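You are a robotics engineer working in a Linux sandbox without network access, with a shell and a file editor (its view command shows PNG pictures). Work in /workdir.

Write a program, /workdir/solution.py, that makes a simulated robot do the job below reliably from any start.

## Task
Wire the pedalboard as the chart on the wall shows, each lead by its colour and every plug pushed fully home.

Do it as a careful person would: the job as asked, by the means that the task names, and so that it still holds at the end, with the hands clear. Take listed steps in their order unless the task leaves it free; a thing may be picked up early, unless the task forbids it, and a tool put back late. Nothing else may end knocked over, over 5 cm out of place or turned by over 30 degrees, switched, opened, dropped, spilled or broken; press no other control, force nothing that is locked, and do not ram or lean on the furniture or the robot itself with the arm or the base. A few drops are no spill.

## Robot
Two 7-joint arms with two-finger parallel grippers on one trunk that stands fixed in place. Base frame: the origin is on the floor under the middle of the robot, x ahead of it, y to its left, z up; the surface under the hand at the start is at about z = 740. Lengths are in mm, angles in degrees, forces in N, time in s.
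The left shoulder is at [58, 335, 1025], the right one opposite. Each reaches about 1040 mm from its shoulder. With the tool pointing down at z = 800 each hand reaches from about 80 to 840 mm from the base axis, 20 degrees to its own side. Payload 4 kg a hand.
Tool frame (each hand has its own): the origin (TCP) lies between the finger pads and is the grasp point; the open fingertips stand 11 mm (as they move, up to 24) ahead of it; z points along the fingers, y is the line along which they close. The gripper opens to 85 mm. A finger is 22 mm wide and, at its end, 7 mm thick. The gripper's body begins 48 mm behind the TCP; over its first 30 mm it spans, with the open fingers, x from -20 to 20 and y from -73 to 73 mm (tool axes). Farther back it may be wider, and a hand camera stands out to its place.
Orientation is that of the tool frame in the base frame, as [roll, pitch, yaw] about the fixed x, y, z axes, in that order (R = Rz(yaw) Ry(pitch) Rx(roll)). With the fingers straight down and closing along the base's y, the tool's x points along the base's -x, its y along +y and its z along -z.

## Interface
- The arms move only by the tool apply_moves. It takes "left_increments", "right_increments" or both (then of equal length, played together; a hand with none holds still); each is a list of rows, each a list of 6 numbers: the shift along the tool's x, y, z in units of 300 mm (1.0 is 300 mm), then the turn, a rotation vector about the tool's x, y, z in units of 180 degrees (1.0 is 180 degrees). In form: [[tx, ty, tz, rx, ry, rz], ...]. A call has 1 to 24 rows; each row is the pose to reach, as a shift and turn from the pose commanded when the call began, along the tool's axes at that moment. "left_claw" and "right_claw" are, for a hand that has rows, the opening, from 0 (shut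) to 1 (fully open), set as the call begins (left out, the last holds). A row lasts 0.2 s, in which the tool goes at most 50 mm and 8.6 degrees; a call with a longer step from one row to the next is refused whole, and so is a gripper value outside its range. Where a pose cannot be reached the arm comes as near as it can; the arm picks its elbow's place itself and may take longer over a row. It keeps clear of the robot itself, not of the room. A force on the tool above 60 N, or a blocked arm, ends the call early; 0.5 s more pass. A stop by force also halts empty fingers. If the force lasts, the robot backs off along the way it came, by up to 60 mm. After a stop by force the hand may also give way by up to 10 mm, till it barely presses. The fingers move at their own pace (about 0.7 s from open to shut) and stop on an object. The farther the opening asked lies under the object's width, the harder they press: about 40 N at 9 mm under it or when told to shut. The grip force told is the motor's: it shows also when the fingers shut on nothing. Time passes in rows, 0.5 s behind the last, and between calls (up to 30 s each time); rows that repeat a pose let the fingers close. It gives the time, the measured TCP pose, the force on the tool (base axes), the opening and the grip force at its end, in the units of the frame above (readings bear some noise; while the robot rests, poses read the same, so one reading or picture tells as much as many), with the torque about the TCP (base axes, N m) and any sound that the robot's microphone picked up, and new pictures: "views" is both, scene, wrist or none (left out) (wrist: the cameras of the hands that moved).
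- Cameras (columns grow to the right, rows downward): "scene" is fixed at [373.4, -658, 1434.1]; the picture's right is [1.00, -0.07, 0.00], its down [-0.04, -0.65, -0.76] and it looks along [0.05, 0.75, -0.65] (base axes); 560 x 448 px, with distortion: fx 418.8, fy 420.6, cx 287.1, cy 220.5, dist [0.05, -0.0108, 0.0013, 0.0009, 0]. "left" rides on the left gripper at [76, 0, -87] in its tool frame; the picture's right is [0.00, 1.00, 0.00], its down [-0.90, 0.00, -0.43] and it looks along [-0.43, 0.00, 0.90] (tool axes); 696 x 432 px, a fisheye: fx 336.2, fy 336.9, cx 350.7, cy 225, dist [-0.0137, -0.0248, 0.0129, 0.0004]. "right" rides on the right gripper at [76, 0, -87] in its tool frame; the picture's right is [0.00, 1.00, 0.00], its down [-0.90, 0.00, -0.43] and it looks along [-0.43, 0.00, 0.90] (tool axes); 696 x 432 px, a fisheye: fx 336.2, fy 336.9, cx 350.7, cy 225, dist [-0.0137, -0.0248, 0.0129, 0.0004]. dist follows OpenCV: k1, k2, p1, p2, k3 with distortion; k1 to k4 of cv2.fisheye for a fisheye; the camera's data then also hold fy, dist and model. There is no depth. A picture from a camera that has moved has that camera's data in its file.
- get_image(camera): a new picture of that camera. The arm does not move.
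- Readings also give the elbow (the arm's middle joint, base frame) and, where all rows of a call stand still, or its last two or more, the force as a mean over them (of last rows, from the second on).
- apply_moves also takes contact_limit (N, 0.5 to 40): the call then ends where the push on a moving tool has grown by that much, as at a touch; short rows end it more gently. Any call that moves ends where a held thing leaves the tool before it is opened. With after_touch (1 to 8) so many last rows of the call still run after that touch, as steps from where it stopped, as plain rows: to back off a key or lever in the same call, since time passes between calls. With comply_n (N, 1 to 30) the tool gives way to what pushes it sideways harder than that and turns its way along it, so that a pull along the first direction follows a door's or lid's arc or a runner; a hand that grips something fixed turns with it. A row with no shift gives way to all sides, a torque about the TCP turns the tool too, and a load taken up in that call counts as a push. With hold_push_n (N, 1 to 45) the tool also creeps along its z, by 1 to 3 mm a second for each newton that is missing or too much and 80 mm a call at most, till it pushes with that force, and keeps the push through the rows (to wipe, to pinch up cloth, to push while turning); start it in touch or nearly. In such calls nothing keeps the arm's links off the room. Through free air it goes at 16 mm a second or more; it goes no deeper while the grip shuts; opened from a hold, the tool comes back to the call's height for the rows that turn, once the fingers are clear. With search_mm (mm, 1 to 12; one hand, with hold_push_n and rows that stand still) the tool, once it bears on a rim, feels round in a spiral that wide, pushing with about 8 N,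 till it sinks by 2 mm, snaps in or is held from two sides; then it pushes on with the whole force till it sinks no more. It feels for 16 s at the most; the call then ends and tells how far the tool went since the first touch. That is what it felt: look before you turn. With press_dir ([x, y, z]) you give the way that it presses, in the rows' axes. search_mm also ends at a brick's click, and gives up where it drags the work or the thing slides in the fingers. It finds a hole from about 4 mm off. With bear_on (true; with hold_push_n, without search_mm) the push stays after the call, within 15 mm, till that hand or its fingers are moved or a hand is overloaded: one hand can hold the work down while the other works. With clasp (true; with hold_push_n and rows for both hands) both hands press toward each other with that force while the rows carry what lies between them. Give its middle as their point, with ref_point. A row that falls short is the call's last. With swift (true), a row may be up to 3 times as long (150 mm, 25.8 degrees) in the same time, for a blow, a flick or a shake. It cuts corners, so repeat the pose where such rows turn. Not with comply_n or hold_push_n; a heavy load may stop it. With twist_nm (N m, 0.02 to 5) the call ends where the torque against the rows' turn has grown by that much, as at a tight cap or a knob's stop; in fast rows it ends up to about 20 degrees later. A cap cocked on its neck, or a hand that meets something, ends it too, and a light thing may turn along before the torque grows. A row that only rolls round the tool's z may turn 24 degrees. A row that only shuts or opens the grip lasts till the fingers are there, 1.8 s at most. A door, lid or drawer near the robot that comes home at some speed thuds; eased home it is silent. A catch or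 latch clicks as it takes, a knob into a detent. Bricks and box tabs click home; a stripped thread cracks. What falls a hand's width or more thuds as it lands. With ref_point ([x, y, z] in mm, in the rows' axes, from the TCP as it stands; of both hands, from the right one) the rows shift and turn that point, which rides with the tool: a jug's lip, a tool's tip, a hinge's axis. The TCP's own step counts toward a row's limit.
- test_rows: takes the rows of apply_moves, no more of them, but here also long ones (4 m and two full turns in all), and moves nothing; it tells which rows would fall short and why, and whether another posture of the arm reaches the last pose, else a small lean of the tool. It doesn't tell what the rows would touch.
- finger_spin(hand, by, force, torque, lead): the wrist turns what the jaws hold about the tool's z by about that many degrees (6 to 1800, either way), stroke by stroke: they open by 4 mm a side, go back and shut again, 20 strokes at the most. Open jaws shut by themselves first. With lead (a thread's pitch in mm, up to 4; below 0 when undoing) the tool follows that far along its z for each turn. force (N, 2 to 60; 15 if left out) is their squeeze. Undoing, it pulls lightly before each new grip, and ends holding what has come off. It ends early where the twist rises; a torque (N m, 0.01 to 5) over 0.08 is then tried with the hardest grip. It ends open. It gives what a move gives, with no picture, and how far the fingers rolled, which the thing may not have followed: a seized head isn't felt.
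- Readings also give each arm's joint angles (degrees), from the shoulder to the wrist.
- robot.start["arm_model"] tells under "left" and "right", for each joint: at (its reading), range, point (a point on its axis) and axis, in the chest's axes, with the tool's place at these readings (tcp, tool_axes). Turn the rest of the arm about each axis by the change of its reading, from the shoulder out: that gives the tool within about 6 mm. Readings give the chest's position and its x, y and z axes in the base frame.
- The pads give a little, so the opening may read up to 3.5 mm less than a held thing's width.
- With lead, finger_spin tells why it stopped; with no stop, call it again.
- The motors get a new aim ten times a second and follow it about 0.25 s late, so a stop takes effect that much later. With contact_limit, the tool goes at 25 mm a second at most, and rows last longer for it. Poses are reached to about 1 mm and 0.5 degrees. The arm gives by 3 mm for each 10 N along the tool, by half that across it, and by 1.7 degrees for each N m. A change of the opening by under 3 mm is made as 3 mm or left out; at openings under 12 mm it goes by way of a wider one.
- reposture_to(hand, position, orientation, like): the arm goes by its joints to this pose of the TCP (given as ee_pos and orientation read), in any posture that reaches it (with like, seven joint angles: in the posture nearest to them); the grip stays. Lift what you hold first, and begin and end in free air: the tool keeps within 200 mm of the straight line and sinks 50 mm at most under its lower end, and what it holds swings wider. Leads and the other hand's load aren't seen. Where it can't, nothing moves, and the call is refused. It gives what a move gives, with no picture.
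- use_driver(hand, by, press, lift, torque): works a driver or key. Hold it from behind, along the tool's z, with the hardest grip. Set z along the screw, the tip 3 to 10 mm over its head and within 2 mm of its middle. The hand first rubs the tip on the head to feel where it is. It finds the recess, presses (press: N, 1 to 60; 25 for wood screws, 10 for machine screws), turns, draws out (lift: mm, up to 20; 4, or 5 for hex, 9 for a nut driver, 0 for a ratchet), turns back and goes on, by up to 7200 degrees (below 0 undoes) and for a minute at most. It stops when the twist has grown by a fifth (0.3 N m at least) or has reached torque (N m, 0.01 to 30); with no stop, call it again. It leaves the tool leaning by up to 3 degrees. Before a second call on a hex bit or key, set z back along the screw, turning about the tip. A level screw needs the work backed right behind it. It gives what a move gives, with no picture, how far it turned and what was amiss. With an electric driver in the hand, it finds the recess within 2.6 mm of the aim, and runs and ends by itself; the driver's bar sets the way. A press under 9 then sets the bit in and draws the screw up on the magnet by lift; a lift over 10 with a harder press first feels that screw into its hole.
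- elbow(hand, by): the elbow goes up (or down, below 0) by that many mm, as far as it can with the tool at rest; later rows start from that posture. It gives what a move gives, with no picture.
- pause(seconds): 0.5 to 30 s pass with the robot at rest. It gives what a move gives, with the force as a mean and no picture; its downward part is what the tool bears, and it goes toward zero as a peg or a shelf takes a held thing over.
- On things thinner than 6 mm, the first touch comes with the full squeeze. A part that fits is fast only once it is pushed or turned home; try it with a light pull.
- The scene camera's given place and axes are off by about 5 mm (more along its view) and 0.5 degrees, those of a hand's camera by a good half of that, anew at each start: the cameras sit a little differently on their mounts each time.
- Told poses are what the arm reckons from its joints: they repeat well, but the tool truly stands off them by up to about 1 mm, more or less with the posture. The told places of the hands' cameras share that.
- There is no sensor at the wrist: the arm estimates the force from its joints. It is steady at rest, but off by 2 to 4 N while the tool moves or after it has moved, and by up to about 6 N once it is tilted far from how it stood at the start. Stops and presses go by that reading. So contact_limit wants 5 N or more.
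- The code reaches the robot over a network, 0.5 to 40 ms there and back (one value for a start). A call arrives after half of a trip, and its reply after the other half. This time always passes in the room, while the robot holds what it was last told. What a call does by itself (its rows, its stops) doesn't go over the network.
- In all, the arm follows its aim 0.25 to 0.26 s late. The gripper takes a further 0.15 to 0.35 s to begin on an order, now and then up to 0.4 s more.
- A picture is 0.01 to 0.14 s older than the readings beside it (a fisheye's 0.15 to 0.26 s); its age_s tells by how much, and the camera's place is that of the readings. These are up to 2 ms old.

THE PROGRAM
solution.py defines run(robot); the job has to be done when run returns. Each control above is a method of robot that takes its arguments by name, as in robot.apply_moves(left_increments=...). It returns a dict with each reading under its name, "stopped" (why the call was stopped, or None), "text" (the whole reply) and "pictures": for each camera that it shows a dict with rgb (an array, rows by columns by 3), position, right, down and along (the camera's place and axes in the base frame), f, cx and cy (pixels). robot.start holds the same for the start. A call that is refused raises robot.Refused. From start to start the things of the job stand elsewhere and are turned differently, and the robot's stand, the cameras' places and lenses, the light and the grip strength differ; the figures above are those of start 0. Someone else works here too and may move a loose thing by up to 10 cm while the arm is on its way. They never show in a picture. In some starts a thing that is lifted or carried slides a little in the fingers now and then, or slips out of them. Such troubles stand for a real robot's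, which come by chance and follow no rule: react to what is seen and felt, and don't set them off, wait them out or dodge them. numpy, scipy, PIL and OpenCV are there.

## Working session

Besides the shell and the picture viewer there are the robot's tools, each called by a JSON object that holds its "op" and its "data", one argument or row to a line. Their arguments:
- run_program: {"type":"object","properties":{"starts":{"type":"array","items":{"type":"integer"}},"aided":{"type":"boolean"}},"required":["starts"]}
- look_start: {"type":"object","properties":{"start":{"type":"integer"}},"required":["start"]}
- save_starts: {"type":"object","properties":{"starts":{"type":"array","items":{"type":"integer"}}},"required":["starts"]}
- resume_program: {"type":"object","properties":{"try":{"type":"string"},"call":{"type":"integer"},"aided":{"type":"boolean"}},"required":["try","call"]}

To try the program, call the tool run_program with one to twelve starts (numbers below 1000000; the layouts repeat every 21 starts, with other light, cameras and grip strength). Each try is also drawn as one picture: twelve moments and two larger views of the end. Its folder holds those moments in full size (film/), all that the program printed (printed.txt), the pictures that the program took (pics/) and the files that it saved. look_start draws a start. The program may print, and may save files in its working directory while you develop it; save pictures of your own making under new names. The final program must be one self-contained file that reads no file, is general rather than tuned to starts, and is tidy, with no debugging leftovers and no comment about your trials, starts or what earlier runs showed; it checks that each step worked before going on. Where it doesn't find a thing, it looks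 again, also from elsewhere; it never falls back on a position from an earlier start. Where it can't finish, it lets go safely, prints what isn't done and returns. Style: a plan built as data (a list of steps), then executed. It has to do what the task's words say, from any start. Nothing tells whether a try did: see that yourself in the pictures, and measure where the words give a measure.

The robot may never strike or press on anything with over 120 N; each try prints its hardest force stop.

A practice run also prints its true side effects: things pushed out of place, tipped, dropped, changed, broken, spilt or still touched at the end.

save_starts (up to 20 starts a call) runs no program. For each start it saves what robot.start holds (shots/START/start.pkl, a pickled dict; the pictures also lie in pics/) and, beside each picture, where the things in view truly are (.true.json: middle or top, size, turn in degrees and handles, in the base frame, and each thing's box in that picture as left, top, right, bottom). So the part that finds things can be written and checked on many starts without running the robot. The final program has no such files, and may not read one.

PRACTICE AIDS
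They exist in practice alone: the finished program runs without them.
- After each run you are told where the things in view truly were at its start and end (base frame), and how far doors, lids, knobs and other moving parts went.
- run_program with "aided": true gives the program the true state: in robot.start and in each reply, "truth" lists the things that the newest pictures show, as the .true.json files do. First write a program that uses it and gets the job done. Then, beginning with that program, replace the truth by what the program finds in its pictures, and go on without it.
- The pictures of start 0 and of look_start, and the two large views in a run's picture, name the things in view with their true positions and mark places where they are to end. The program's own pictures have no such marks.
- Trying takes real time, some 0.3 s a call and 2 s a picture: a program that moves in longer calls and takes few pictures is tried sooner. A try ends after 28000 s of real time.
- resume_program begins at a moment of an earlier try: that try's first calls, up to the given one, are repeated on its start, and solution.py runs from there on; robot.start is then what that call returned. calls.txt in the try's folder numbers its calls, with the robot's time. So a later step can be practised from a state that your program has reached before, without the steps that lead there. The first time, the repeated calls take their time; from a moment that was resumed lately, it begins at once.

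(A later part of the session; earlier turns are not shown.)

View /workdir/tmp/a.png

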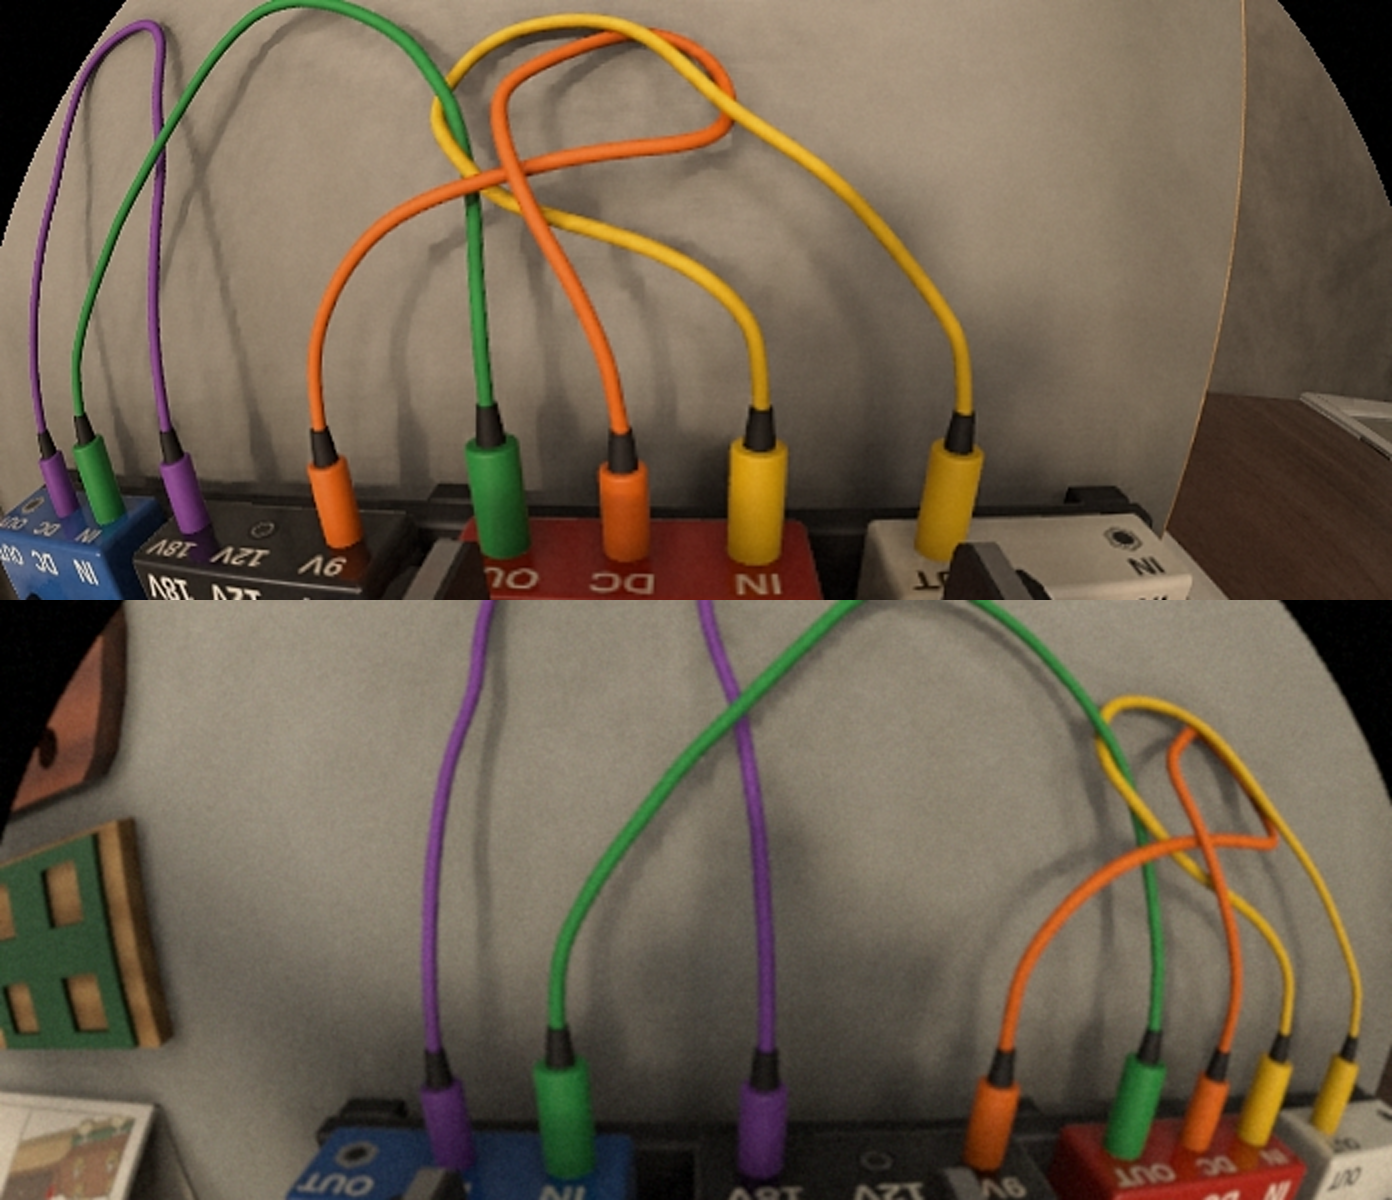

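{"op": "run_program", "data": {
  "starts": [63021,86332,109668,133000,156336,179670,203002,226335,249668,272988,296350,319672],
  "aided": false
}}

```text
start 63021: the program ran to its end; ended at 472 s after 226 calls; force stops 0; side effects: none; picture: runs/023_start63021/film.png
truly, at the start (base frame, mm): yellow patch lead middle [359.0, 150.0, 744.0]; yellow patch plug middle [455.0, 211.0, 747.0], turned -69.0 degrees; yellow patch plug middle [473.0, 162.0, 747.0], turned -71.0 degrees; green patch lead middle [310.0, -102.0, 743.0]; green patch plug middle [390.0, -22.0, 747.0], turned -58.0 degrees; green patch plug middle [418.0, -66.0, 747.0], turned -58.0 degrees; orange power lead middle [336.0, 104.0, 744.0]; orange power plug middle [438.0, 92.0, 746.0], turned -110.0 degrees; orange power plug middle [423.0, 45.0, 746.0], turned -113.0 degrees; purple power lead middle [342.0, -245.0, 743.0]; purple power plug middle [424.0, -179.0, 746.0], turned -66.0 degrees; purple power plug middle [445.0, -227.0, 746.0], turned -66.0 degrees; knurled bushing nut middle [271.0, -315.0, 755.0], turned -90.0 degrees; knurled bushing nut middle [271.0, -355.0, 755.0], turned -90.0 degrees; bushing holder middle [271.0, -375.0, 747.0], turned -90.0 degrees; knurled bushing nut middle [271.0, -395.0, 755.0], turned -90.0 degrees
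truly, at the end (base frame, mm): yellow patch lead middle [429.0, 112.0, 765.0]; yellow patch plug middle [535.0, 157.0, 783.0], turned -90.0 degrees; yellow patch plug middle [535.0, 106.0, 783.0], turned -90.0 degrees; green patch lead middle [435.0, -42.0, 763.0]; green patch plug middle [535.0, 40.0, 783.0], turned -90.0 degrees; green patch plug middle [535.0, -126.0, 783.0], turned -90.0 degrees; orange power lead middle [430.0, 40.0, 764.0]; orange power plug middle [528.0, 73.0, 783.0], turned -90.0 degrees; orange power plug middle [528.0, -11.0, 783.0], turned -90.0 degrees; purple power lead middle [430.0, -116.0, 763.0]; purple power plug middle [528.0, -75.0, 783.0], turned -90.0 degrees; purple power plug middle [528.0, -159.0, 783.0], turned -90.0 degrees; knurled bushing nut middle [271.0, -435.0, 755.0], turned -90.0 degrees; knurled bushing nut middle [271.0, -395.0, 755.0], turned -90.0 degrees; ukulele neck middle [369.0, -535.0, 752.0], turned -90.0 degrees; knurled bushing nut middle [271.0, -355.0, 755.0], turned -90.0 degrees
truly, parts that move: door lever turns from 0 (shut) to 40 (open) degrees: -0 at the start, -0 to -0 on the way, -0 at the end
The pedalboard is wired.

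start 86332: the program ran to its end; ended at 485 s after 238 calls; force stops 0; side effects: none; picture: runs/023_start86332/film.png
truly, at the start (base frame, mm): yellow patch lead middle [379.0, 117.0, 746.0]; yellow patch plug middle [461.0, 189.0, 747.0], turned -53.0 degrees; yellow patch plug middle [492.0, 148.0, 747.0], turned -53.0 degrees; green patch lead middle [291.0, -69.0, 743.0]; green patch plug middle [397.0, -26.0, 747.0], turned -81.0 degrees; green patch plug middle [405.0, -77.0, 747.0], turned -81.0 degrees; orange power lead middle [309.0, 93.0, 743.0]; orange power plug middle [414.0, 89.0, 746.0], turned -107.0 degrees; orange power plug middle [399.0, 39.0, 746.0], turned -107.0 degrees; purple power lead middle [398.0, -196.0, 743.0]; purple power plug middle [491.0, -149.0, 746.0], turned -78.0 degrees; purple power plug middle [502.0, -200.0, 746.0], turned -78.0 degrees; knurled bushing nut middle [271.0, -315.0, 755.0], turned -90.0 degrees; knurled bushing nut middle [271.0, -355.0, 755.0], turned -90.0 degrees; bushing holder middle [271.0, -375.0, 747.0], turned -90.0 degrees; knurled bushing nut middle [271.0, -395.0, 755.0], turned -90.0 degrees
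truly, at the end (base frame, mm): yellow patch lead middle [428.0, 147.0, 765.0]; yellow patch plug middle [535.0, 157.0, 783.0], turned -90.0 degrees; yellow patch plug middle [535.0, 106.0, 783.0], turned -90.0 degrees; green patch lead middle [435.0, -42.0, 763.0]; green patch plug middle [535.0, 40.0, 783.0], turned -90.0 degrees; green patch plug middle [535.0, -126.0, 783.0], turned -90.0 degrees; orange power lead middle [430.0, 30.0, 764.0]; orange power plug middle [528.0, 73.0, 783.0], turned -90.0 degrees; orange power plug middle [528.0, -11.0, 783.0], turned -90.0 degrees; purple power lead middle [430.0, -117.0, 764.0]; purple power plug middle [528.0, -75.0, 783.0], turned -90.0 degrees; purple power plug middle [528.0, -159.0, 783.0], turned -90.0 degrees; knurled bushing nut middle [271.0, -435.0, 755.0], turned -90.0 degrees; knurled bushing nut middle [271.0, -395.0, 755.0], turned -90.0 degrees; ukulele neck middle [369.0, -534.0, 752.0], turned -90.0 degrees; knurled bushing nut middle [271.0, -355.0, 755.0], turned -90.0 degrees
truly, parts that move: door lever turns from 0 (shut) to 40 (open) degrees: -0 at the start, -0 to -0 on the way, -0 at the end
The pedalboard is wired.

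start 109668: the program ran to its end; ended at 635 s after 308 calls; force stops 0; side effects: none; picture: runs/023_start109668/film.png
truly, at the start (base frame, mm): yellow patch lead middle [324.0, 145.0, 745.0]; yellow patch plug middle [427.0, 196.0, 747.0], turned -77.0 degrees; yellow patch plug middle [439.0, 145.0, 747.0], turned -79.0 degrees; green patch lead middle [383.0, -59.0, 743.0]; green patch plug middle [484.0, -8.0, 747.0], turned -77.0 degrees; green patch plug middle [496.0, -58.0, 747.0], turned -77.0 degrees; orange power lead middle [413.0, 142.0, 743.0]; orange power plug middle [514.0, 167.0, 746.0], turned -91.0 degrees; orange power plug middle [514.0, 115.0, 746.0], turned -91.0 degrees; purple power lead middle [290.0, -117.0, 743.0]; purple power plug middle [393.0, -101.0, 746.0], turned -94.0 degrees; purple power plug middle [388.0, -153.0, 746.0], turned -96.0 degrees; knurled bushing nut middle [271.0, -315.0, 755.0], turned -90.0 degrees; knurled bushing nut middle [271.0, -355.0, 755.0], turned -90.0 degrees; bushing holder middle [271.0, -375.0, 747.0], turned -90.0 degrees; knurled bushing nut middle [271.0, -395.0, 755.0], turned -90.0 degrees
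truly, at the end (base frame, mm): yellow patch lead middle [426.0, 129.0, 764.0]; yellow patch plug middle [535.0, 157.0, 783.0], turned -90.0 degrees; yellow patch plug middle [535.0, 106.0, 783.0], turned -90.0 degrees; green patch lead middle [434.0, -44.0, 764.0]; green patch plug middle [535.0, 40.0, 783.0], turned -90.0 degrees; green patch plug middle [535.0, -126.0, 783.0], turned -90.0 degrees; orange power lead middle [430.0, 31.0, 763.0]; orange power plug middle [528.0, 73.0, 783.0], turned -90.0 degrees; orange power plug middle [528.0, -11.0, 783.0], turned -90.0 degrees; purple power lead middle [430.0, -118.0, 762.0]; purple power plug middle [528.0, -75.0, 783.0], turned -90.0 degrees; purple power plug middle [528.0, -159.0, 783.0], turned -90.0 degrees; knurled bushing nut middle [271.0, -435.0, 755.0], turned -90.0 degrees; knurled bushing nut middle [271.0, -395.0, 755.0], turned -90.0 degrees; ukulele neck middle [369.0, -534.0, 752.0], turned -90.0 degrees; knurled bushing nut middle [271.0, -355.0, 755.0], turned -90.0 degrees
truly, parts that move: door lever turns from 0 (shut) to 40 (open) degrees: -0 at the start, -0 to -0 on the way, -0 at the end
plug the green lead into ECHO IN: the fingers shut on nothing
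The pedalboard is wired.

start 133000: the program ran to its end; ended at 517 s after 244 calls; force stops 0; side effects: none; picture: runs/023_start133000/film.png
truly, at the start (base frame, mm): yellow patch lead middle [446.0, 164.0, 743.0]; yellow patch plug middle [559.0, 177.0, 747.0], turned -98.0 degrees; yellow patch plug middle [554.0, 125.0, 747.0], turned -97.0 degrees; green patch lead middle [444.0, -42.0, 743.0]; green patch plug middle [545.0, -44.0, 747.0], turned -87.0 degrees; green patch plug middle [547.0, -96.0, 747.0], turned -87.0 degrees; orange power lead middle [356.0, 179.0, 744.0]; orange power plug middle [454.0, 151.0, 746.0], turned -119.0 degrees; orange power plug middle [433.0, 106.0, 746.0], turned -121.0 degrees; purple power lead middle [301.0, -48.0, 743.0]; purple power plug middle [405.0, -53.0, 746.0], turned -107.0 degrees; purple power plug middle [390.0, -102.0, 746.0], turned -107.0 degrees; knurled bushing nut middle [321.0, -265.0, 755.0], turned -90.0 degrees; knurled bushing nut middle [321.0, -305.0, 755.0], turned -90.0 degrees; bushing holder middle [321.0, -325.0, 747.0], turned -90.0 degrees; knurled bushing nut middle [321.0, -345.0, 755.0], turned -90.0 degrees
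truly, at the end (base frame, mm): yellow patch lead middle [476.0, 183.0, 763.0]; yellow patch plug middle [585.0, 207.0, 783.0], turned -90.0 degrees; yellow patch plug middle [585.0, 156.0, 783.0], turned -90.0 degrees; green patch lead middle [488.0, 18.0, 763.0]; green patch plug middle [585.0, 90.0, 783.0], turned -90.0 degrees; green patch plug middle [585.0, -76.0, 783.0], turned -90.0 degrees; orange power lead middle [480.0, 80.0, 764.0]; orange power plug middle [578.0, 123.0, 783.0], turned -90.0 degrees; orange power plug middle [578.0, 39.0, 783.0], turned -90.0 degrees; purple power lead middle [480.0, -65.0, 764.0]; purple power plug middle [578.0, -25.0, 783.0], turned -90.0 degrees; purple power plug middle [578.0, -109.0, 783.0], turned -90.0 degrees; knurled bushing nut middle [321.0, -385.0, 755.0], turned -90.0 degrees; ukulele neck middle [419.0, -484.0, 752.0], turned -90.0 degrees; white string guide middle [330.0, -450.0, 746.0], turned -90.0 degrees; knurled bushing nut middle [321.0, -345.0, 755.0], turned -90.0 degrees
The pedalboard is wired.

start 156336: the program ran to its end; ended at 484 s after 234 calls; force stops 0; side effects: none; picture: runs/023_start156336/film.png
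truly, at the start (base frame, mm): yellow patch lead middle [269.0, 190.0, 743.0]; yellow patch plug middle [383.0, 193.0, 747.0], turned -101.0 degrees; yellow patch plug middle [373.0, 142.0, 747.0], turned -101.0 degrees; green patch lead middle [403.0, 14.0, 743.0]; green patch plug middle [517.0, -6.0, 747.0], turned -122.0 degrees; green patch plug middle [490.0, -51.0, 747.0], turned -122.0 degrees; orange power lead middle [332.0, 86.0, 743.0]; orange power plug middle [436.0, 94.0, 746.0], turned -100.0 degrees; orange power plug middle [427.0, 43.0, 746.0], turned -100.0 degrees; purple power lead middle [275.0, -214.0, 743.0]; purple power plug middle [354.0, -146.0, 746.0], turned -64.0 degrees; purple power plug middle [377.0, -193.0, 746.0], turned -64.0 degrees; knurled bushing nut middle [271.0, -315.0, 755.0], turned -90.0 degrees; knurled bushing nut middle [271.0, -355.0, 755.0], turned -90.0 degrees; bushing holder middle [271.0, -375.0, 747.0], turned -90.0 degrees; knurled bushing nut middle [271.0, -395.0, 755.0], turned -90.0 degrees
truly, at the end (base frame, mm): yellow patch lead middle [426.0, 131.0, 764.0]; yellow patch plug middle [535.0, 157.0, 783.0], turned -90.0 degrees; yellow patch plug middle [535.0, 106.0, 783.0], turned -90.0 degrees; green patch lead middle [434.0, -50.0, 767.0]; green patch plug middle [535.0, 40.0, 783.0], turned -90.0 degrees; green patch plug middle [535.0, -126.0, 783.0], turned -90.0 degrees; orange power lead middle [430.0, 29.0, 764.0]; orange power plug middle [528.0, 73.0, 783.0], turned -90.0 degrees; orange power plug middle [528.0, -11.0, 783.0], turned -90.0 degrees; purple power lead middle [430.0, -117.0, 764.0]; purple power plug middle [528.0, -75.0, 783.0], turned -90.0 degrees; purple power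 plug middle [528.0, -159.0, 783.0], turned -90.0 degrees; knurled bushing nut middle [271.0, -435.0, 755.0], turned -90.0 degrees; knurled bushing nut middle [271.0, -395.0, 755.0], turned -90.0 degrees; ukulele neck middle [369.0, -534.0, 752.0], turned -90.0 degrees; knurled bushing nut middle [271.0, -355.0, 755.0], turned -90.0 degrees
truly, parts that move: door lever turns from 0 (shut) to 40 (open) degrees: -0 at the start, -0 to -0 on the way, -0 at the end
The pedalboard is wired.

start 179670: the program ran to its end; ended at 601 s after 276 calls; force stops 0; side effects: none; picture: runs/023_start179670/film.png
truly, at the start (base frame, mm): yellow patch lead middle [354.0, 215.0, 743.0]; yellow patch plug middle [468.0, 200.0, 747.0], turned -111.0 degrees; yellow patch plug middle [449.0, 151.0, 747.0], turned -111.0 degrees; green patch lead middle [278.0, -68.0, 743.0]; green patch plug middle [387.0, -35.0, 747.0], turned -86.0 degrees; green patch plug middle [390.0, -87.0, 747.0], turned -86.0 degrees; orange power lead middle [307.0, 66.0, 744.0]; orange power plug middle [413.0, 62.0, 746.0], turned -104.0 degrees; orange power plug middle [395.0, 12.0, 746.0], turned -110.0 degrees; purple power lead middle [391.0, 6.0, 743.0]; purple power plug middle [492.0, -22.0, 746.0], turned -120.0 degrees; purple power plug middle [466.0, -67.0, 746.0], turned -120.0 degrees; knurled bushing nut middle [271.0, -315.0, 755.0], turned -90.0 degrees; knurled bushing nut middle [271.0, -355.0, 755.0], turned -90.0 degrees; bushing holder middle [271.0, -375.0, 747.0], turned -90.0 degrees; knurled bushing nut middle [271.0, -395.0, 755.0], turned -90.0 degrees
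truly, at the end (base frame, mm): yellow patch lead middle [426.0, 131.0, 763.0]; yellow patch plug middle [535.0, 157.0, 783.0], turned -90.0 degrees; yellow patch plug middle [535.0, 106.0, 783.0], turned -90.0 degrees; green patch lead middle [434.0, -40.0, 768.0]; green patch plug middle [535.0, 40.0, 783.0], turned -90.0 degrees; green patch plug middle [535.0, -126.0, 783.0], turned -90.0 degrees; orange power lead middle [430.0, 30.0, 763.0]; orange power plug middle [528.0, 73.0, 783.0], turned -90.0 degrees; orange power plug middle [528.0, -11.0, 783.0], turned -90.0 degrees; purple power lead middle [430.0, -112.0, 763.0]; purple power plug middle [528.0, -75.0, 783.0], turned -90.0 degrees; purple power plug middle [528.0, -159.0, 783.0], turned -90.0 degrees; knurled bushing nut middle [271.0, -435.0, 755.0], turned -90.0 degrees; knurled bushing nut middle [271.0, -395.0, 755.0], turned -90.0 degrees; ukulele neck middle [369.0, -534.0, 752.0], turned -90.0 degrees; knurled bushing nut middle [271.0, -355.0, 755.0], turned -90.0 degrees
truly, parts that move: door lever turns from 0 (shut) to 40 (open) degrees: -0 at the start, -0 to -0 on the way, -0 at the end
The pedalboard is wired.

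start 203002: the program ran to its end; ended at 548 s after 260 calls; force stops 0; side effects: none; picture: runs/023_start203002/film.png
truly, at the start (base frame, mm): yellow patch lead middle [262.0, 131.0, 743.0]; yellow patch plug middle [374.0, 151.0, 747.0], turned -93.0 degrees; yellow patch plug middle [372.0, 99.0, 747.0], turned -93.0 degrees; green patch lead middle [404.0, -235.0, 743.0]; green patch plug middle [497.0, -168.0, 747.0], turned -67.0 degrees; green patch plug middle [517.0, -216.0, 747.0], turned -67.0 degrees; orange power lead middle [378.0, 113.0, 743.0]; orange power plug middle [480.0, 136.0, 746.0], turned -92.0 degrees; orange power plug middle [478.0, 84.0, 746.0], turned -92.0 degrees; purple power lead middle [339.0, -98.0, 743.0]; purple power plug middle [441.0, -117.0, 746.0], turned -115.0 degrees; purple power plug middle [419.0, -164.0, 746.0], turned -115.0 degrees; knurled bushing nut middle [271.0, -365.0, 755.0], turned -90.0 degrees; knurled bushing nut middle [271.0, -405.0, 755.0], turned -90.0 degrees; bushing holder middle [271.0, -425.0, 747.0], turned -90.0 degrees; knurled bushing nut middle [271.0, -445.0, 755.0], turned -90.0 degrees
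truly, at the end (base frame, mm): yellow patch lead middle [426.0, 81.0, 764.0]; yellow patch plug middle [535.0, 107.0, 783.0], turned -90.0 degrees; yellow patch plug middle [535.0, 56.0, 783.0], turned -90.0 degrees; green patch lead middle [435.0, -92.0, 763.0]; green patch plug middle [535.0, -10.0, 783.0], turned -90.0 degrees; green patch plug middle [535.0, -176.0, 783.0], turned -90.0 degrees; orange power lead middle [430.0, -18.0, 763.0]; orange power plug middle [528.0, 23.0, 783.0], turned -90.0 degrees; orange power plug middle [528.0, -61.0, 783.0], turned -90.0 degrees; purple power lead middle [429.0, -166.0, 796.0]; purple power plug middle [528.0, -125.0, 783.0], turned -90.0 degrees; purple power plug middle [528.0, -209.0, 783.0], turned -90.0 degrees; knurled bushing nut middle [271.0, -405.0, 755.0], turned -90.0 degrees; knurled bushing nut middle [271.0, -445.0, 755.0], turned -90.0 degrees; knurled bushing nut middle [271.0, -365.0, 755.0], turned -90.0 degrees; knurled bushing nut middle [271.0, -485.0, 755.0], turned -90.0 degrees
truly, parts that move: door lever turns from 0 (shut) to 40 (open) degrees: -0 at the start, -0 to -0 on the way, -0 at the end
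The pedalboard is wired.

start 226335: the program ran to its end; ended at 463 s after 224 calls; force stops 0; side effects: none; picture: runs/023_start226335/film.png
truly, at the start (base frame, mm): yellow patch lead middle [369.0, 67.0, 743.0]; yellow patch plug middle [475.0, 110.0, 747.0], turned -81.0 degrees; yellow patch plug middle [482.0, 59.0, 747.0], turned -84.0 degrees; green patch lead middle [399.0, -172.0, 743.0]; green patch plug middle [505.0, -130.0, 747.0], turned -81.0 degrees; green patch plug middle [513.0, -181.0, 747.0], turned -81.0 degrees; orange power lead middle [332.0, 19.0, 744.0]; orange power plug middle [431.0, 6.0, 746.0], turned -112.0 degrees; orange power plug middle [423.0, -41.0, 746.0], turned -114.0 degrees; purple power lead middle [354.0, -328.0, 743.0]; purple power plug middle [438.0, -266.0, 746.0], turned -68.0 degrees; purple power plug middle [457.0, -314.0, 746.0], turned -68.0 degrees; knurled bushing nut middle [321.0, -415.0, 755.0], turned -90.0 degrees; knurled bushing nut middle [321.0, -455.0, 755.0], turned -90.0 degrees; bushing holder middle [321.0, -475.0, 747.0], turned -90.0 degrees; knurled bushing nut middle [321.0, -495.0, 755.0], turned -90.0 degrees
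truly, at the end (base frame, mm): yellow patch lead middle [476.0, 31.0, 763.0]; yellow patch plug middle [585.0, 57.0, 783.0], turned -90.0 degrees; yellow patch plug middle [585.0, 6.0, 783.0], turned -90.0 degrees; green patch lead middle [485.0, -142.0, 763.0]; green patch plug middle [585.0, -60.0, 783.0], turned -90.0 degrees; green patch plug middle [585.0, -226.0, 783.0], turned -90.0 degrees; orange power lead middle [480.0, -69.0, 763.0]; orange power plug middle [578.0, -27.0, 783.0], turned -90.0 degrees; orange power plug middle [578.0, -111.0, 783.0], turned -90.0 degrees; purple power lead middle [480.0, -216.0, 763.0]; purple power plug middle [578.0, -175.0, 783.0], turned -90.0 degrees; purple power plug middle [578.0, -259.0, 783.0], turned -90.0 degrees; knurled bushing nut middle [321.0, -415.0, 755.0], turned -90.0 degrees; knurled bushing nut middle [321.0, -455.0, 755.0], turned -90.0 degrees; knurled bushing nut middle [321.0, -495.0, 755.0], turned -90.0 degrees; bushing holder middle [321.0, -475.0, 747.0], turned -90.0 degrees
truly, parts that move: door lever turns from 0 (shut) to 40 (open) degrees: -0 at the start, -0 to -0 on the way, -0 at the end
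The pedalboard is wired.

start 249668: the program ran to its end; ended at 524 s after 258 calls; force stops 0; side effects: none; picture: runs/023_start249668/film.png
truly, at the start (base frame, mm): yellow patch lead middle [375.0, 204.0, 743.0]; yellow patch plug middle [489.0, 204.0, 747.0], turned -103.0 degrees; yellow patch plug middle [478.0, 154.0, 747.0], turned -103.0 degrees; green patch lead middle [390.0, -113.0, 746.0]; green patch plug middle [482.0, -47.0, 747.0], turned -67.0 degrees; green patch plug middle [502.0, -95.0, 747.0], turned -67.0 degrees; orange power lead middle [315.0, -17.0, 743.0]; orange power plug middle [418.0, 1.0, 746.0], turned -95.0 degrees; orange power plug middle [413.0, -50.0, 746.0], turned -95.0 degrees; purple power lead middle [396.0, -143.0, 743.0]; purple power plug middle [500.0, -160.0, 746.0], turned -111.0 degrees; purple power plug middle [476.0, -206.0, 746.0], turned -113.0 degrees; knurled bushing nut middle [271.0, -315.0, 755.0], turned -90.0 degrees; knurled bushing nut middle [271.0, -355.0, 755.0], turned -90.0 degrees; bushing holder middle [271.0, -375.0, 747.0], turned -90.0 degrees; knurled bushing nut middle [271.0, -395.0, 755.0], turned -90.0 degrees
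truly, at the end (base frame, mm): yellow patch lead middle [426.0, 130.0, 764.0]; yellow patch plug middle [535.0, 157.0, 783.0], turned -90.0 degrees; yellow patch plug middle [535.0, 106.0, 783.0], turned -90.0 degrees; green patch lead middle [434.0, -42.0, 765.0]; green patch plug middle [535.0, 40.0, 783.0], turned -90.0 degrees; green patch plug middle [535.0, -126.0, 783.0], turned -90.0 degrees; orange power lead middle [430.0, 32.0, 763.0]; orange power plug middle [528.0, 73.0, 783.0], turned -90.0 degrees; orange power plug middle [528.0, -11.0, 783.0], turned -90.0 degrees; purple power lead middle [430.0, -116.0, 764.0]; purple power plug middle [528.0, -75.0, 783.0], turned -90.0 degrees; purple power plug middle [528.0, -159.0, 783.0], turned -90.0 degrees; knurled bushing nut middle [271.0, -435.0, 755.0], turned -90.0 degrees; knurled bushing nut middle [271.0, -395.0, 755.0], turned -90.0 degrees; ukulele neck middle [369.0, -534.0, 752.0], turned -90.0 degrees; knurled bushing nut middle [271.0, -355.0, 755.0], turned -90.0 degrees
truly, parts that move: door lever turns from 0 (shut) to 40 (open) degrees: -0 at the start, -0 to -0 on the way, -0 at the end
The pedalboard is wired.

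start 272988: the program ran to its end; ended at 497 s after 238 calls; force stops 0; side effects: none; picture: runs/023_start272988/film.png
truly, at the start (base frame, mm): yellow patch lead middle [356.0, 116.0, 744.0]; yellow patch plug middle [431.0, 201.0, 747.0], turned -59.0 degrees; yellow patch plug middle [462.0, 160.0, 747.0], turned -52.0 degrees; green patch lead middle [374.0, 31.0, 746.0]; green patch plug middle [479.0, -8.0, 747.0], turned -120.0 degrees; green patch plug middle [466.0, -31.0, 747.0], turned -113.0 degrees; orange power lead middle [299.0, 88.0, 744.0]; orange power plug middle [391.0, 125.0, 746.0], turned -88.0 degrees; orange power plug middle [405.0, 85.0, 747.0], turned -76.0 degrees; purple power lead middle [300.0, -108.0, 743.0]; purple power plug middle [404.0, -116.0, 746.0], turned -109.0 degrees; purple power plug middle [387.0, -165.0, 746.0], turned -109.0 degrees; knurled bushing nut middle [271.0, -315.0, 755.0], turned -90.0 degrees; knurled bushing nut middle [271.0, -355.0, 755.0], turned -90.0 degrees; bushing holder middle [271.0, -375.0, 747.0], turned -90.0 degrees; knurled bushing nut middle [271.0, -395.0, 755.0], turned -90.0 degrees
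truly, at the end (base frame, mm): yellow patch lead middle [448.0, 85.0, 766.0]; yellow patch plug middle [535.0, 157.0, 783.0], turned -90.0 degrees; yellow patch plug middle [535.0, 106.0, 783.0], turned -90.0 degrees; green patch lead middle [435.0, -34.0, 767.0]; green patch plug middle [535.0, 40.0, 783.0], turned -90.0 degrees; green patch plug middle [535.0, -126.0, 783.0], turned -90.0 degrees; orange power lead middle [430.0, 29.0, 765.0]; orange power plug middle [528.0, 73.0, 783.0], turned -90.0 degrees; orange power plug middle [528.0, -11.0, 783.0], turned -90.0 degrees; purple power lead middle [430.0, -116.0, 763.0]; purple power plug middle [528.0, -75.0, 783.0], turned -90.0 degrees; purple power plug middle [528.0, -159.0, 783.0], turned -90.0 degrees; knurled bushing nut middle [271.0, -435.0, 755.0], turned -90.0 degrees; knurled bushing nut middle [271.0, -395.0, 755.0], turned -90.0 degrees; ukulele neck middle [369.0, -534.0, 752.0], turned -90.0 degrees; knurled bushing nut middle [271.0, -355.0, 755.0], turned -90.0 degrees
truly, parts that move: door lever turns from 0 (shut) to 40 (open) degrees: -0 at the start, -0 to -0 on the way, -0 at the end
The pedalboard is wired.

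start 296350: the program ran to its end; ended at 535 s after 266 calls; force stops 0; side effects: none; picture: runs/023_start296350/film.png
truly, at the start (base frame, mm): yellow patch lead middle [382.0, 92.0, 743.0]; yellow patch plug middle [485.0, 142.0, 747.0], turned -77.0 degrees; yellow patch plug middle [496.0, 92.0, 747.0], turned -77.0 degrees; green patch lead middle [272.0, -75.0, 743.0]; green patch plug middle [366.0, -10.0, 747.0], turned -68.0 degrees; green patch plug middle [385.0, -59.0, 747.0], turned -68.0 degrees; orange power lead middle [373.0, -10.0, 743.0]; orange power plug middle [476.0, 10.0, 746.0], turned -93.0 degrees; orange power plug middle [473.0, -42.0, 746.0], turned -93.0 degrees; purple power lead middle [363.0, -144.0, 743.0]; purple power plug middle [465.0, -125.0, 746.0], turned -95.0 degrees; purple power plug middle [461.0, -177.0, 746.0], turned -95.0 degrees; knurled bushing nut middle [271.0, -315.0, 755.0], turned -90.0 degrees; knurled bushing nut middle [271.0, -355.0, 755.0], turned -90.0 degrees; bushing holder middle [271.0, -375.0, 747.0], turned -90.0 degrees; knurled bushing nut middle [271.0, -395.0, 755.0], turned -90.0 degrees
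truly, at the end (base frame, mm): yellow patch lead middle [426.0, 133.0, 763.0]; yellow patch plug middle [535.0, 157.0, 783.0], turned -90.0 degrees; yellow patch plug middle [535.0, 106.0, 783.0], turned -90.0 degrees; green patch lead middle [433.0, -44.0, 767.0]; green patch plug middle [535.0, 40.0, 783.0], turned -90.0 degrees; green patch plug middle [535.0, -126.0, 783.0], turned -90.0 degrees; orange power lead middle [430.0, 30.0, 763.0]; orange power plug middle [528.0, 73.0, 783.0], turned -90.0 degrees; orange power plug middle [528.0, -11.0, 783.0], turned -90.0 degrees; purple power lead middle [430.0, -117.0, 763.0]; purple power plug middle [528.0, -75.0, 783.0], turned -90.0 degrees; purple power plug middle [528.0, -159.0, 783.0], turned -90.0 degrees; knurled bushing nut middle [271.0, -435.0, 755.0], turned -90.0 degrees; knurled bushing nut middle [271.0, -395.0, 755.0], turned -90.0 degrees; ukulele neck middle [369.0, -534.0, 752.0], turned -90.0 degrees; knurled bushing nut middle [271.0, -355.0, 755.0], turned -90.0 degrees
truly, parts that move: door lever turns from 0 (shut) to 40 (open) degrees: -0 at the start, -0 to -0 on the way, -0 at the end
The pedalboard is wired.

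start 319672: the program ran to its end; ended at 499 s after 240 calls; force stops 0; side effects: none; picture: runs/023_start319672/film.png
truly, at the start (base frame, mm): yellow patch lead middle [406.0, 198.0, 743.0]; yellow patch plug middle [508.0, 249.0, 747.0], turned -77.0 degrees; yellow patch plug middle [520.0, 198.0, 747.0], turned -77.0 degrees; green patch lead middle [385.0, -99.0, 743.0]; green patch plug middle [468.0, -21.0, 747.0], turned -60.0 degrees; green patch plug middle [494.0, -66.0, 747.0], turned -60.0 degrees; orange power lead middle [396.0, 38.0, 743.0]; orange power plug middle [466.0, 115.0, 746.0], turned -57.0 degrees; orange power plug middle [495.0, 71.0, 746.0], turned -57.0 degrees; purple power lead middle [489.0, -88.0, 743.0]; purple power plug middle [571.0, -18.0, 746.0], turned -93.0 degrees; purple power plug middle [568.0, -70.0, 746.0], turned -93.0 degrees; knurled bushing nut middle [321.0, -315.0, 755.0], turned -90.0 degrees; knurled bushing nut middle [321.0, -355.0, 755.0], turned -90.0 degrees; bushing holder middle [321.0, -375.0, 747.0], turned -90.0 degrees; knurled bushing nut middle [321.0, -395.0, 755.0], turned -90.0 degrees
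truly, at the end (base frame, mm): yellow patch lead middle [476.0, 131.0, 764.0]; yellow patch plug middle [585.0, 157.0, 783.0], turned -90.0 degrees; yellow patch plug middle [585.0, 106.0, 783.0], turned -90.0 degrees; green patch lead middle [485.0, -38.0, 764.0]; green patch plug middle [585.0, 40.0, 783.0], turned -90.0 degrees; green patch plug middle [585.0, -126.0, 783.0], turned -90.0 degrees; orange power lead middle [480.0, 30.0, 763.0]; orange power plug middle [578.0, 73.0, 783.0], turned -90.0 degrees; orange power plug middle [578.0, -11.0, 783.0], turned -90.0 degrees; purple power lead middle [494.0, -152.0, 764.0]; purple power plug middle [578.0, -75.0, 783.0], turned -90.0 degrees; purple power plug middle [578.0, -159.0, 783.0], turned -90.0 degrees; knurled bushing nut middle [321.0, -435.0, 755.0], turned -90.0 degrees; knurled bushing nut middle [321.0, -395.0, 755.0], turned -90.0 degrees; knurled bushing nut middle [321.0, -355.0, 755.0], turned -90.0 degrees; bushing holder middle [321.0, -375.0, 747.0], turned -90.0 degrees
The pedalboard is wired.
```

```bash
cd /workdir && python - <<'E'
import glob,cv2,numpy as np
T=[]
for d in sorted(glob.glob('runs/023_*')):
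    F=sorted(glob.glob(d+'/pics/*.png'),key=lambda f:int(f.split('/')[-1].split('_')[0]))
    im=cv2.imread(F[-1])[:310].copy(); cv2.putText(im,d.split('start')[1],(5,25),0,.8,(0,255,255),2); T.append(cv2.resize(im,None,fx=.85,fy=.85,interpolation=cv2.INTER_AREA))
cv2.imwrite('tmp/a.png',np.vstack([np.hstack(T[i:i+3]) for i in range(0,12,3)]))
E
md5sum solution.py; grep -n -E "open\(|trace|DEBUG|truth|pickle" solution.py; sed -n '/^# -* the plan/,$p' solution.py
```

```text
1ad98310e34070bb4168df93a61ff414  solution.py
# ---------------------------------------------------------------- the plan

ROUNDS = 6              # how often the plan is gone through for what is still undone


@dataclass(frozen=True)
class Step:
    text: str
    action: Callable
    arguments: tuple = ()
    tries: int = 2


def preparation_plan(job):
    return [
        *(Step(f"ready the {hand.side} arm", hand.unwind) for hand in job.hands),
        Step("find the pedalboard", job.locate_board),
        *(Step(f"calibrate the {hand.side} camera", job.calibrate, (hand,)) for hand in job.hands),
        Step("read the chart", job.read_chart),
        Step("find the leads", job.find_leads),
    ]


def wiring_plan(job):
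    """One step for each plug, upper leads first, and with few loose plugs left under finished leads."""
    board = job.board
    jacks = {colour: sorted(pair, key=lambda jack: jack.offset) for colour, pair in job.wiring.items()}
    lying = {colour: [plug.middle for plug in job.last_seen.get(colour, [])] for colour in jacks}

    def trouble(first, later):
        right, left = (jack.offset for jack in jacks[first])
        covered = sum(np.clip(min(board.left_of(point) - right, left - board.left_of(point)) + 25, 0, 30)
                      * np.interp(board.front_of(point), [60, 200], [1.3, 0.4]) for point in lying[later])
        return covered + 30 * ((later, first) in job.lying_over) + 12 * (right > jacks[later][0].offset)

    plan = []
    for colour in min(permutations(jacks), key=lambda order: sum(starmap(trouble, combinations(order, 2)))):
        lies_at = np.mean([board.left_of(point) for point in lying[colour]] or [0])
        goes_left = np.mean([jack.offset for jack in jacks[colour]]) > lies_at
        plan += [Step(f"plug the {colour} lead into {jack.name}", job.plug_in, (colour, jack), tries=3)
                 for jack in jacks[colour][::-1 if goes_left else 1]]
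    return plan + [Step("look over the wiring", job.check_all)]


def execute(job, step):
    """Do a step till it works or has had its tries. Tells whether it worked."""
    for _ in range(step.tries):
        try:
            step.action(*step.arguments)
            return True
        except (Setback, job.robot.Refused, ValueError) as trouble:
            print(f"{step.text}: {trouble}")
            job.let_go()
    return False


def wire(job):
    """Execute the plans. Gives what is left undone, in words."""
    for step in preparation_plan(job):
        if not execute(job, step):
            return [step.text, "plug in the leads"]
    plan = wiring_plan(job)
    for _ in range(ROUNDS):
        for step in plan:
            execute(job, step)
        if not job.missing():
            break
    return [f"plug the {colour} lead into {jack.name}" for colour, jack in job.missing()]


def run(robot):
    job = Job(robot)
    undone = wire(job)
    last = Step("take the hands away", job.withdraw)
    if not execute(job, last):
        undone.append(last.text)
    print("Not done: " + "; ".join(undone) if undone else "The pedalboard is wired.")
```

View /workdir/tmp/a.png

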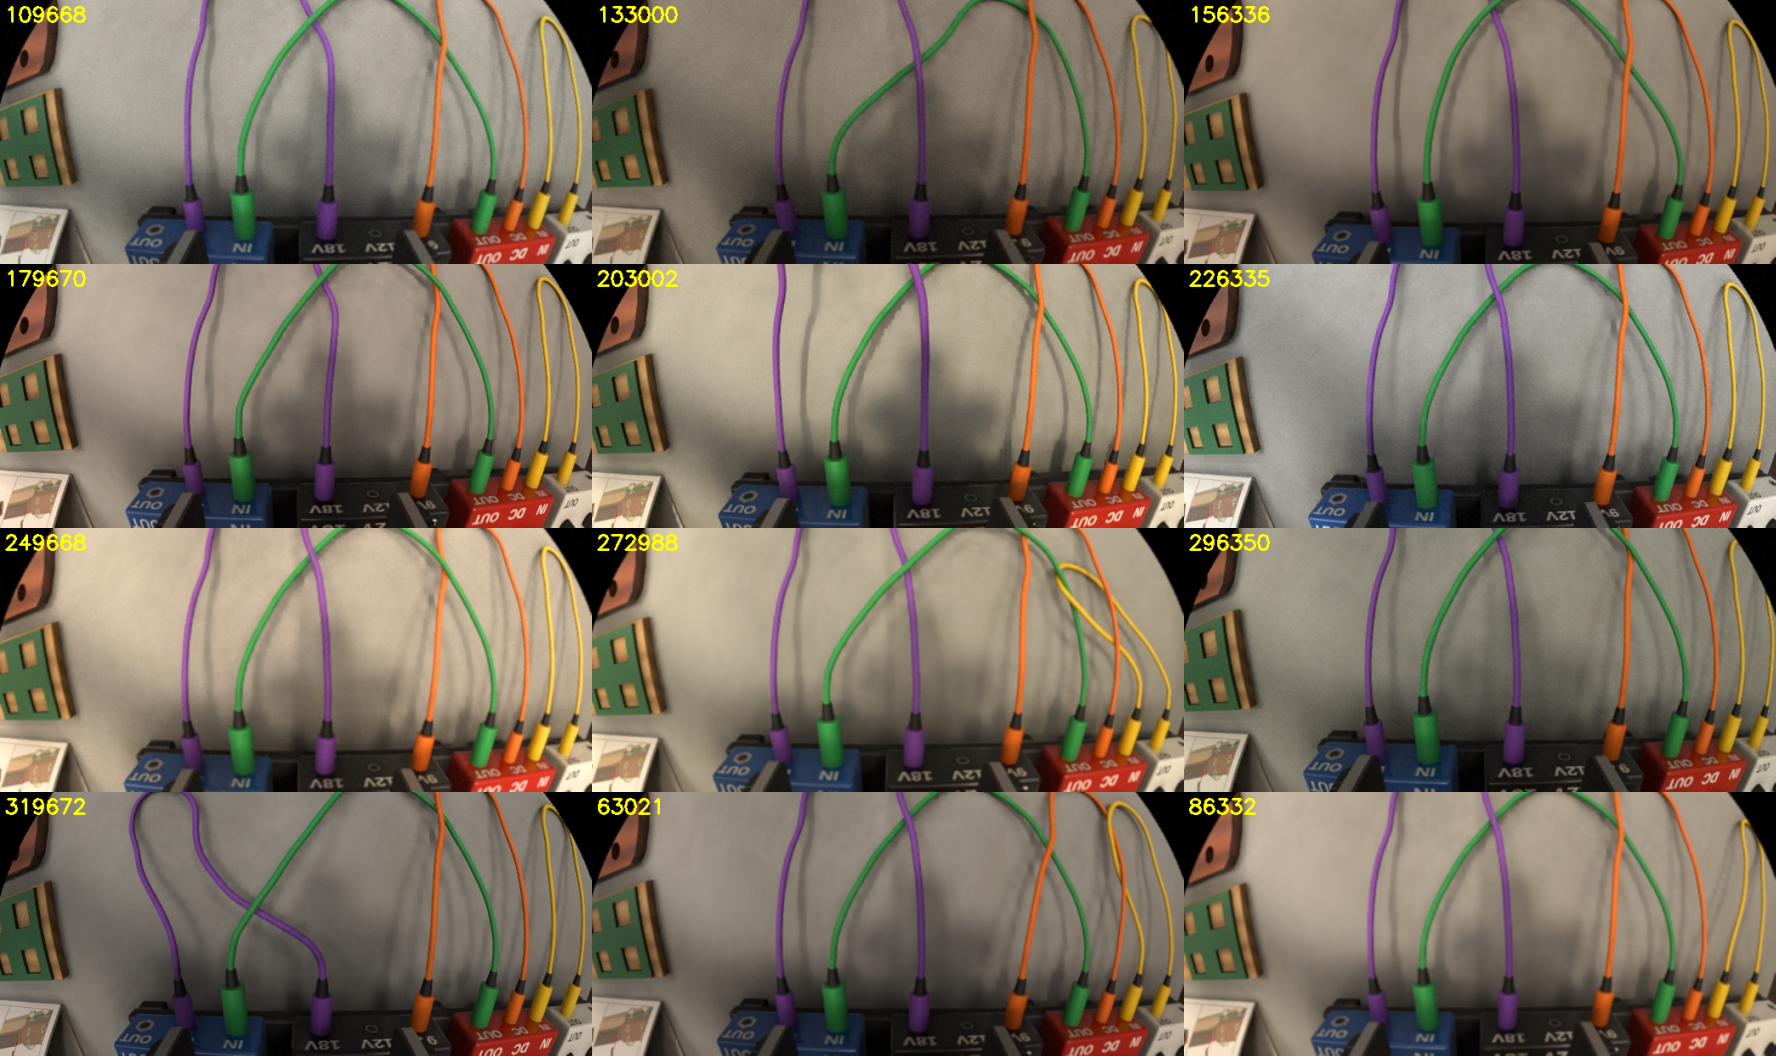

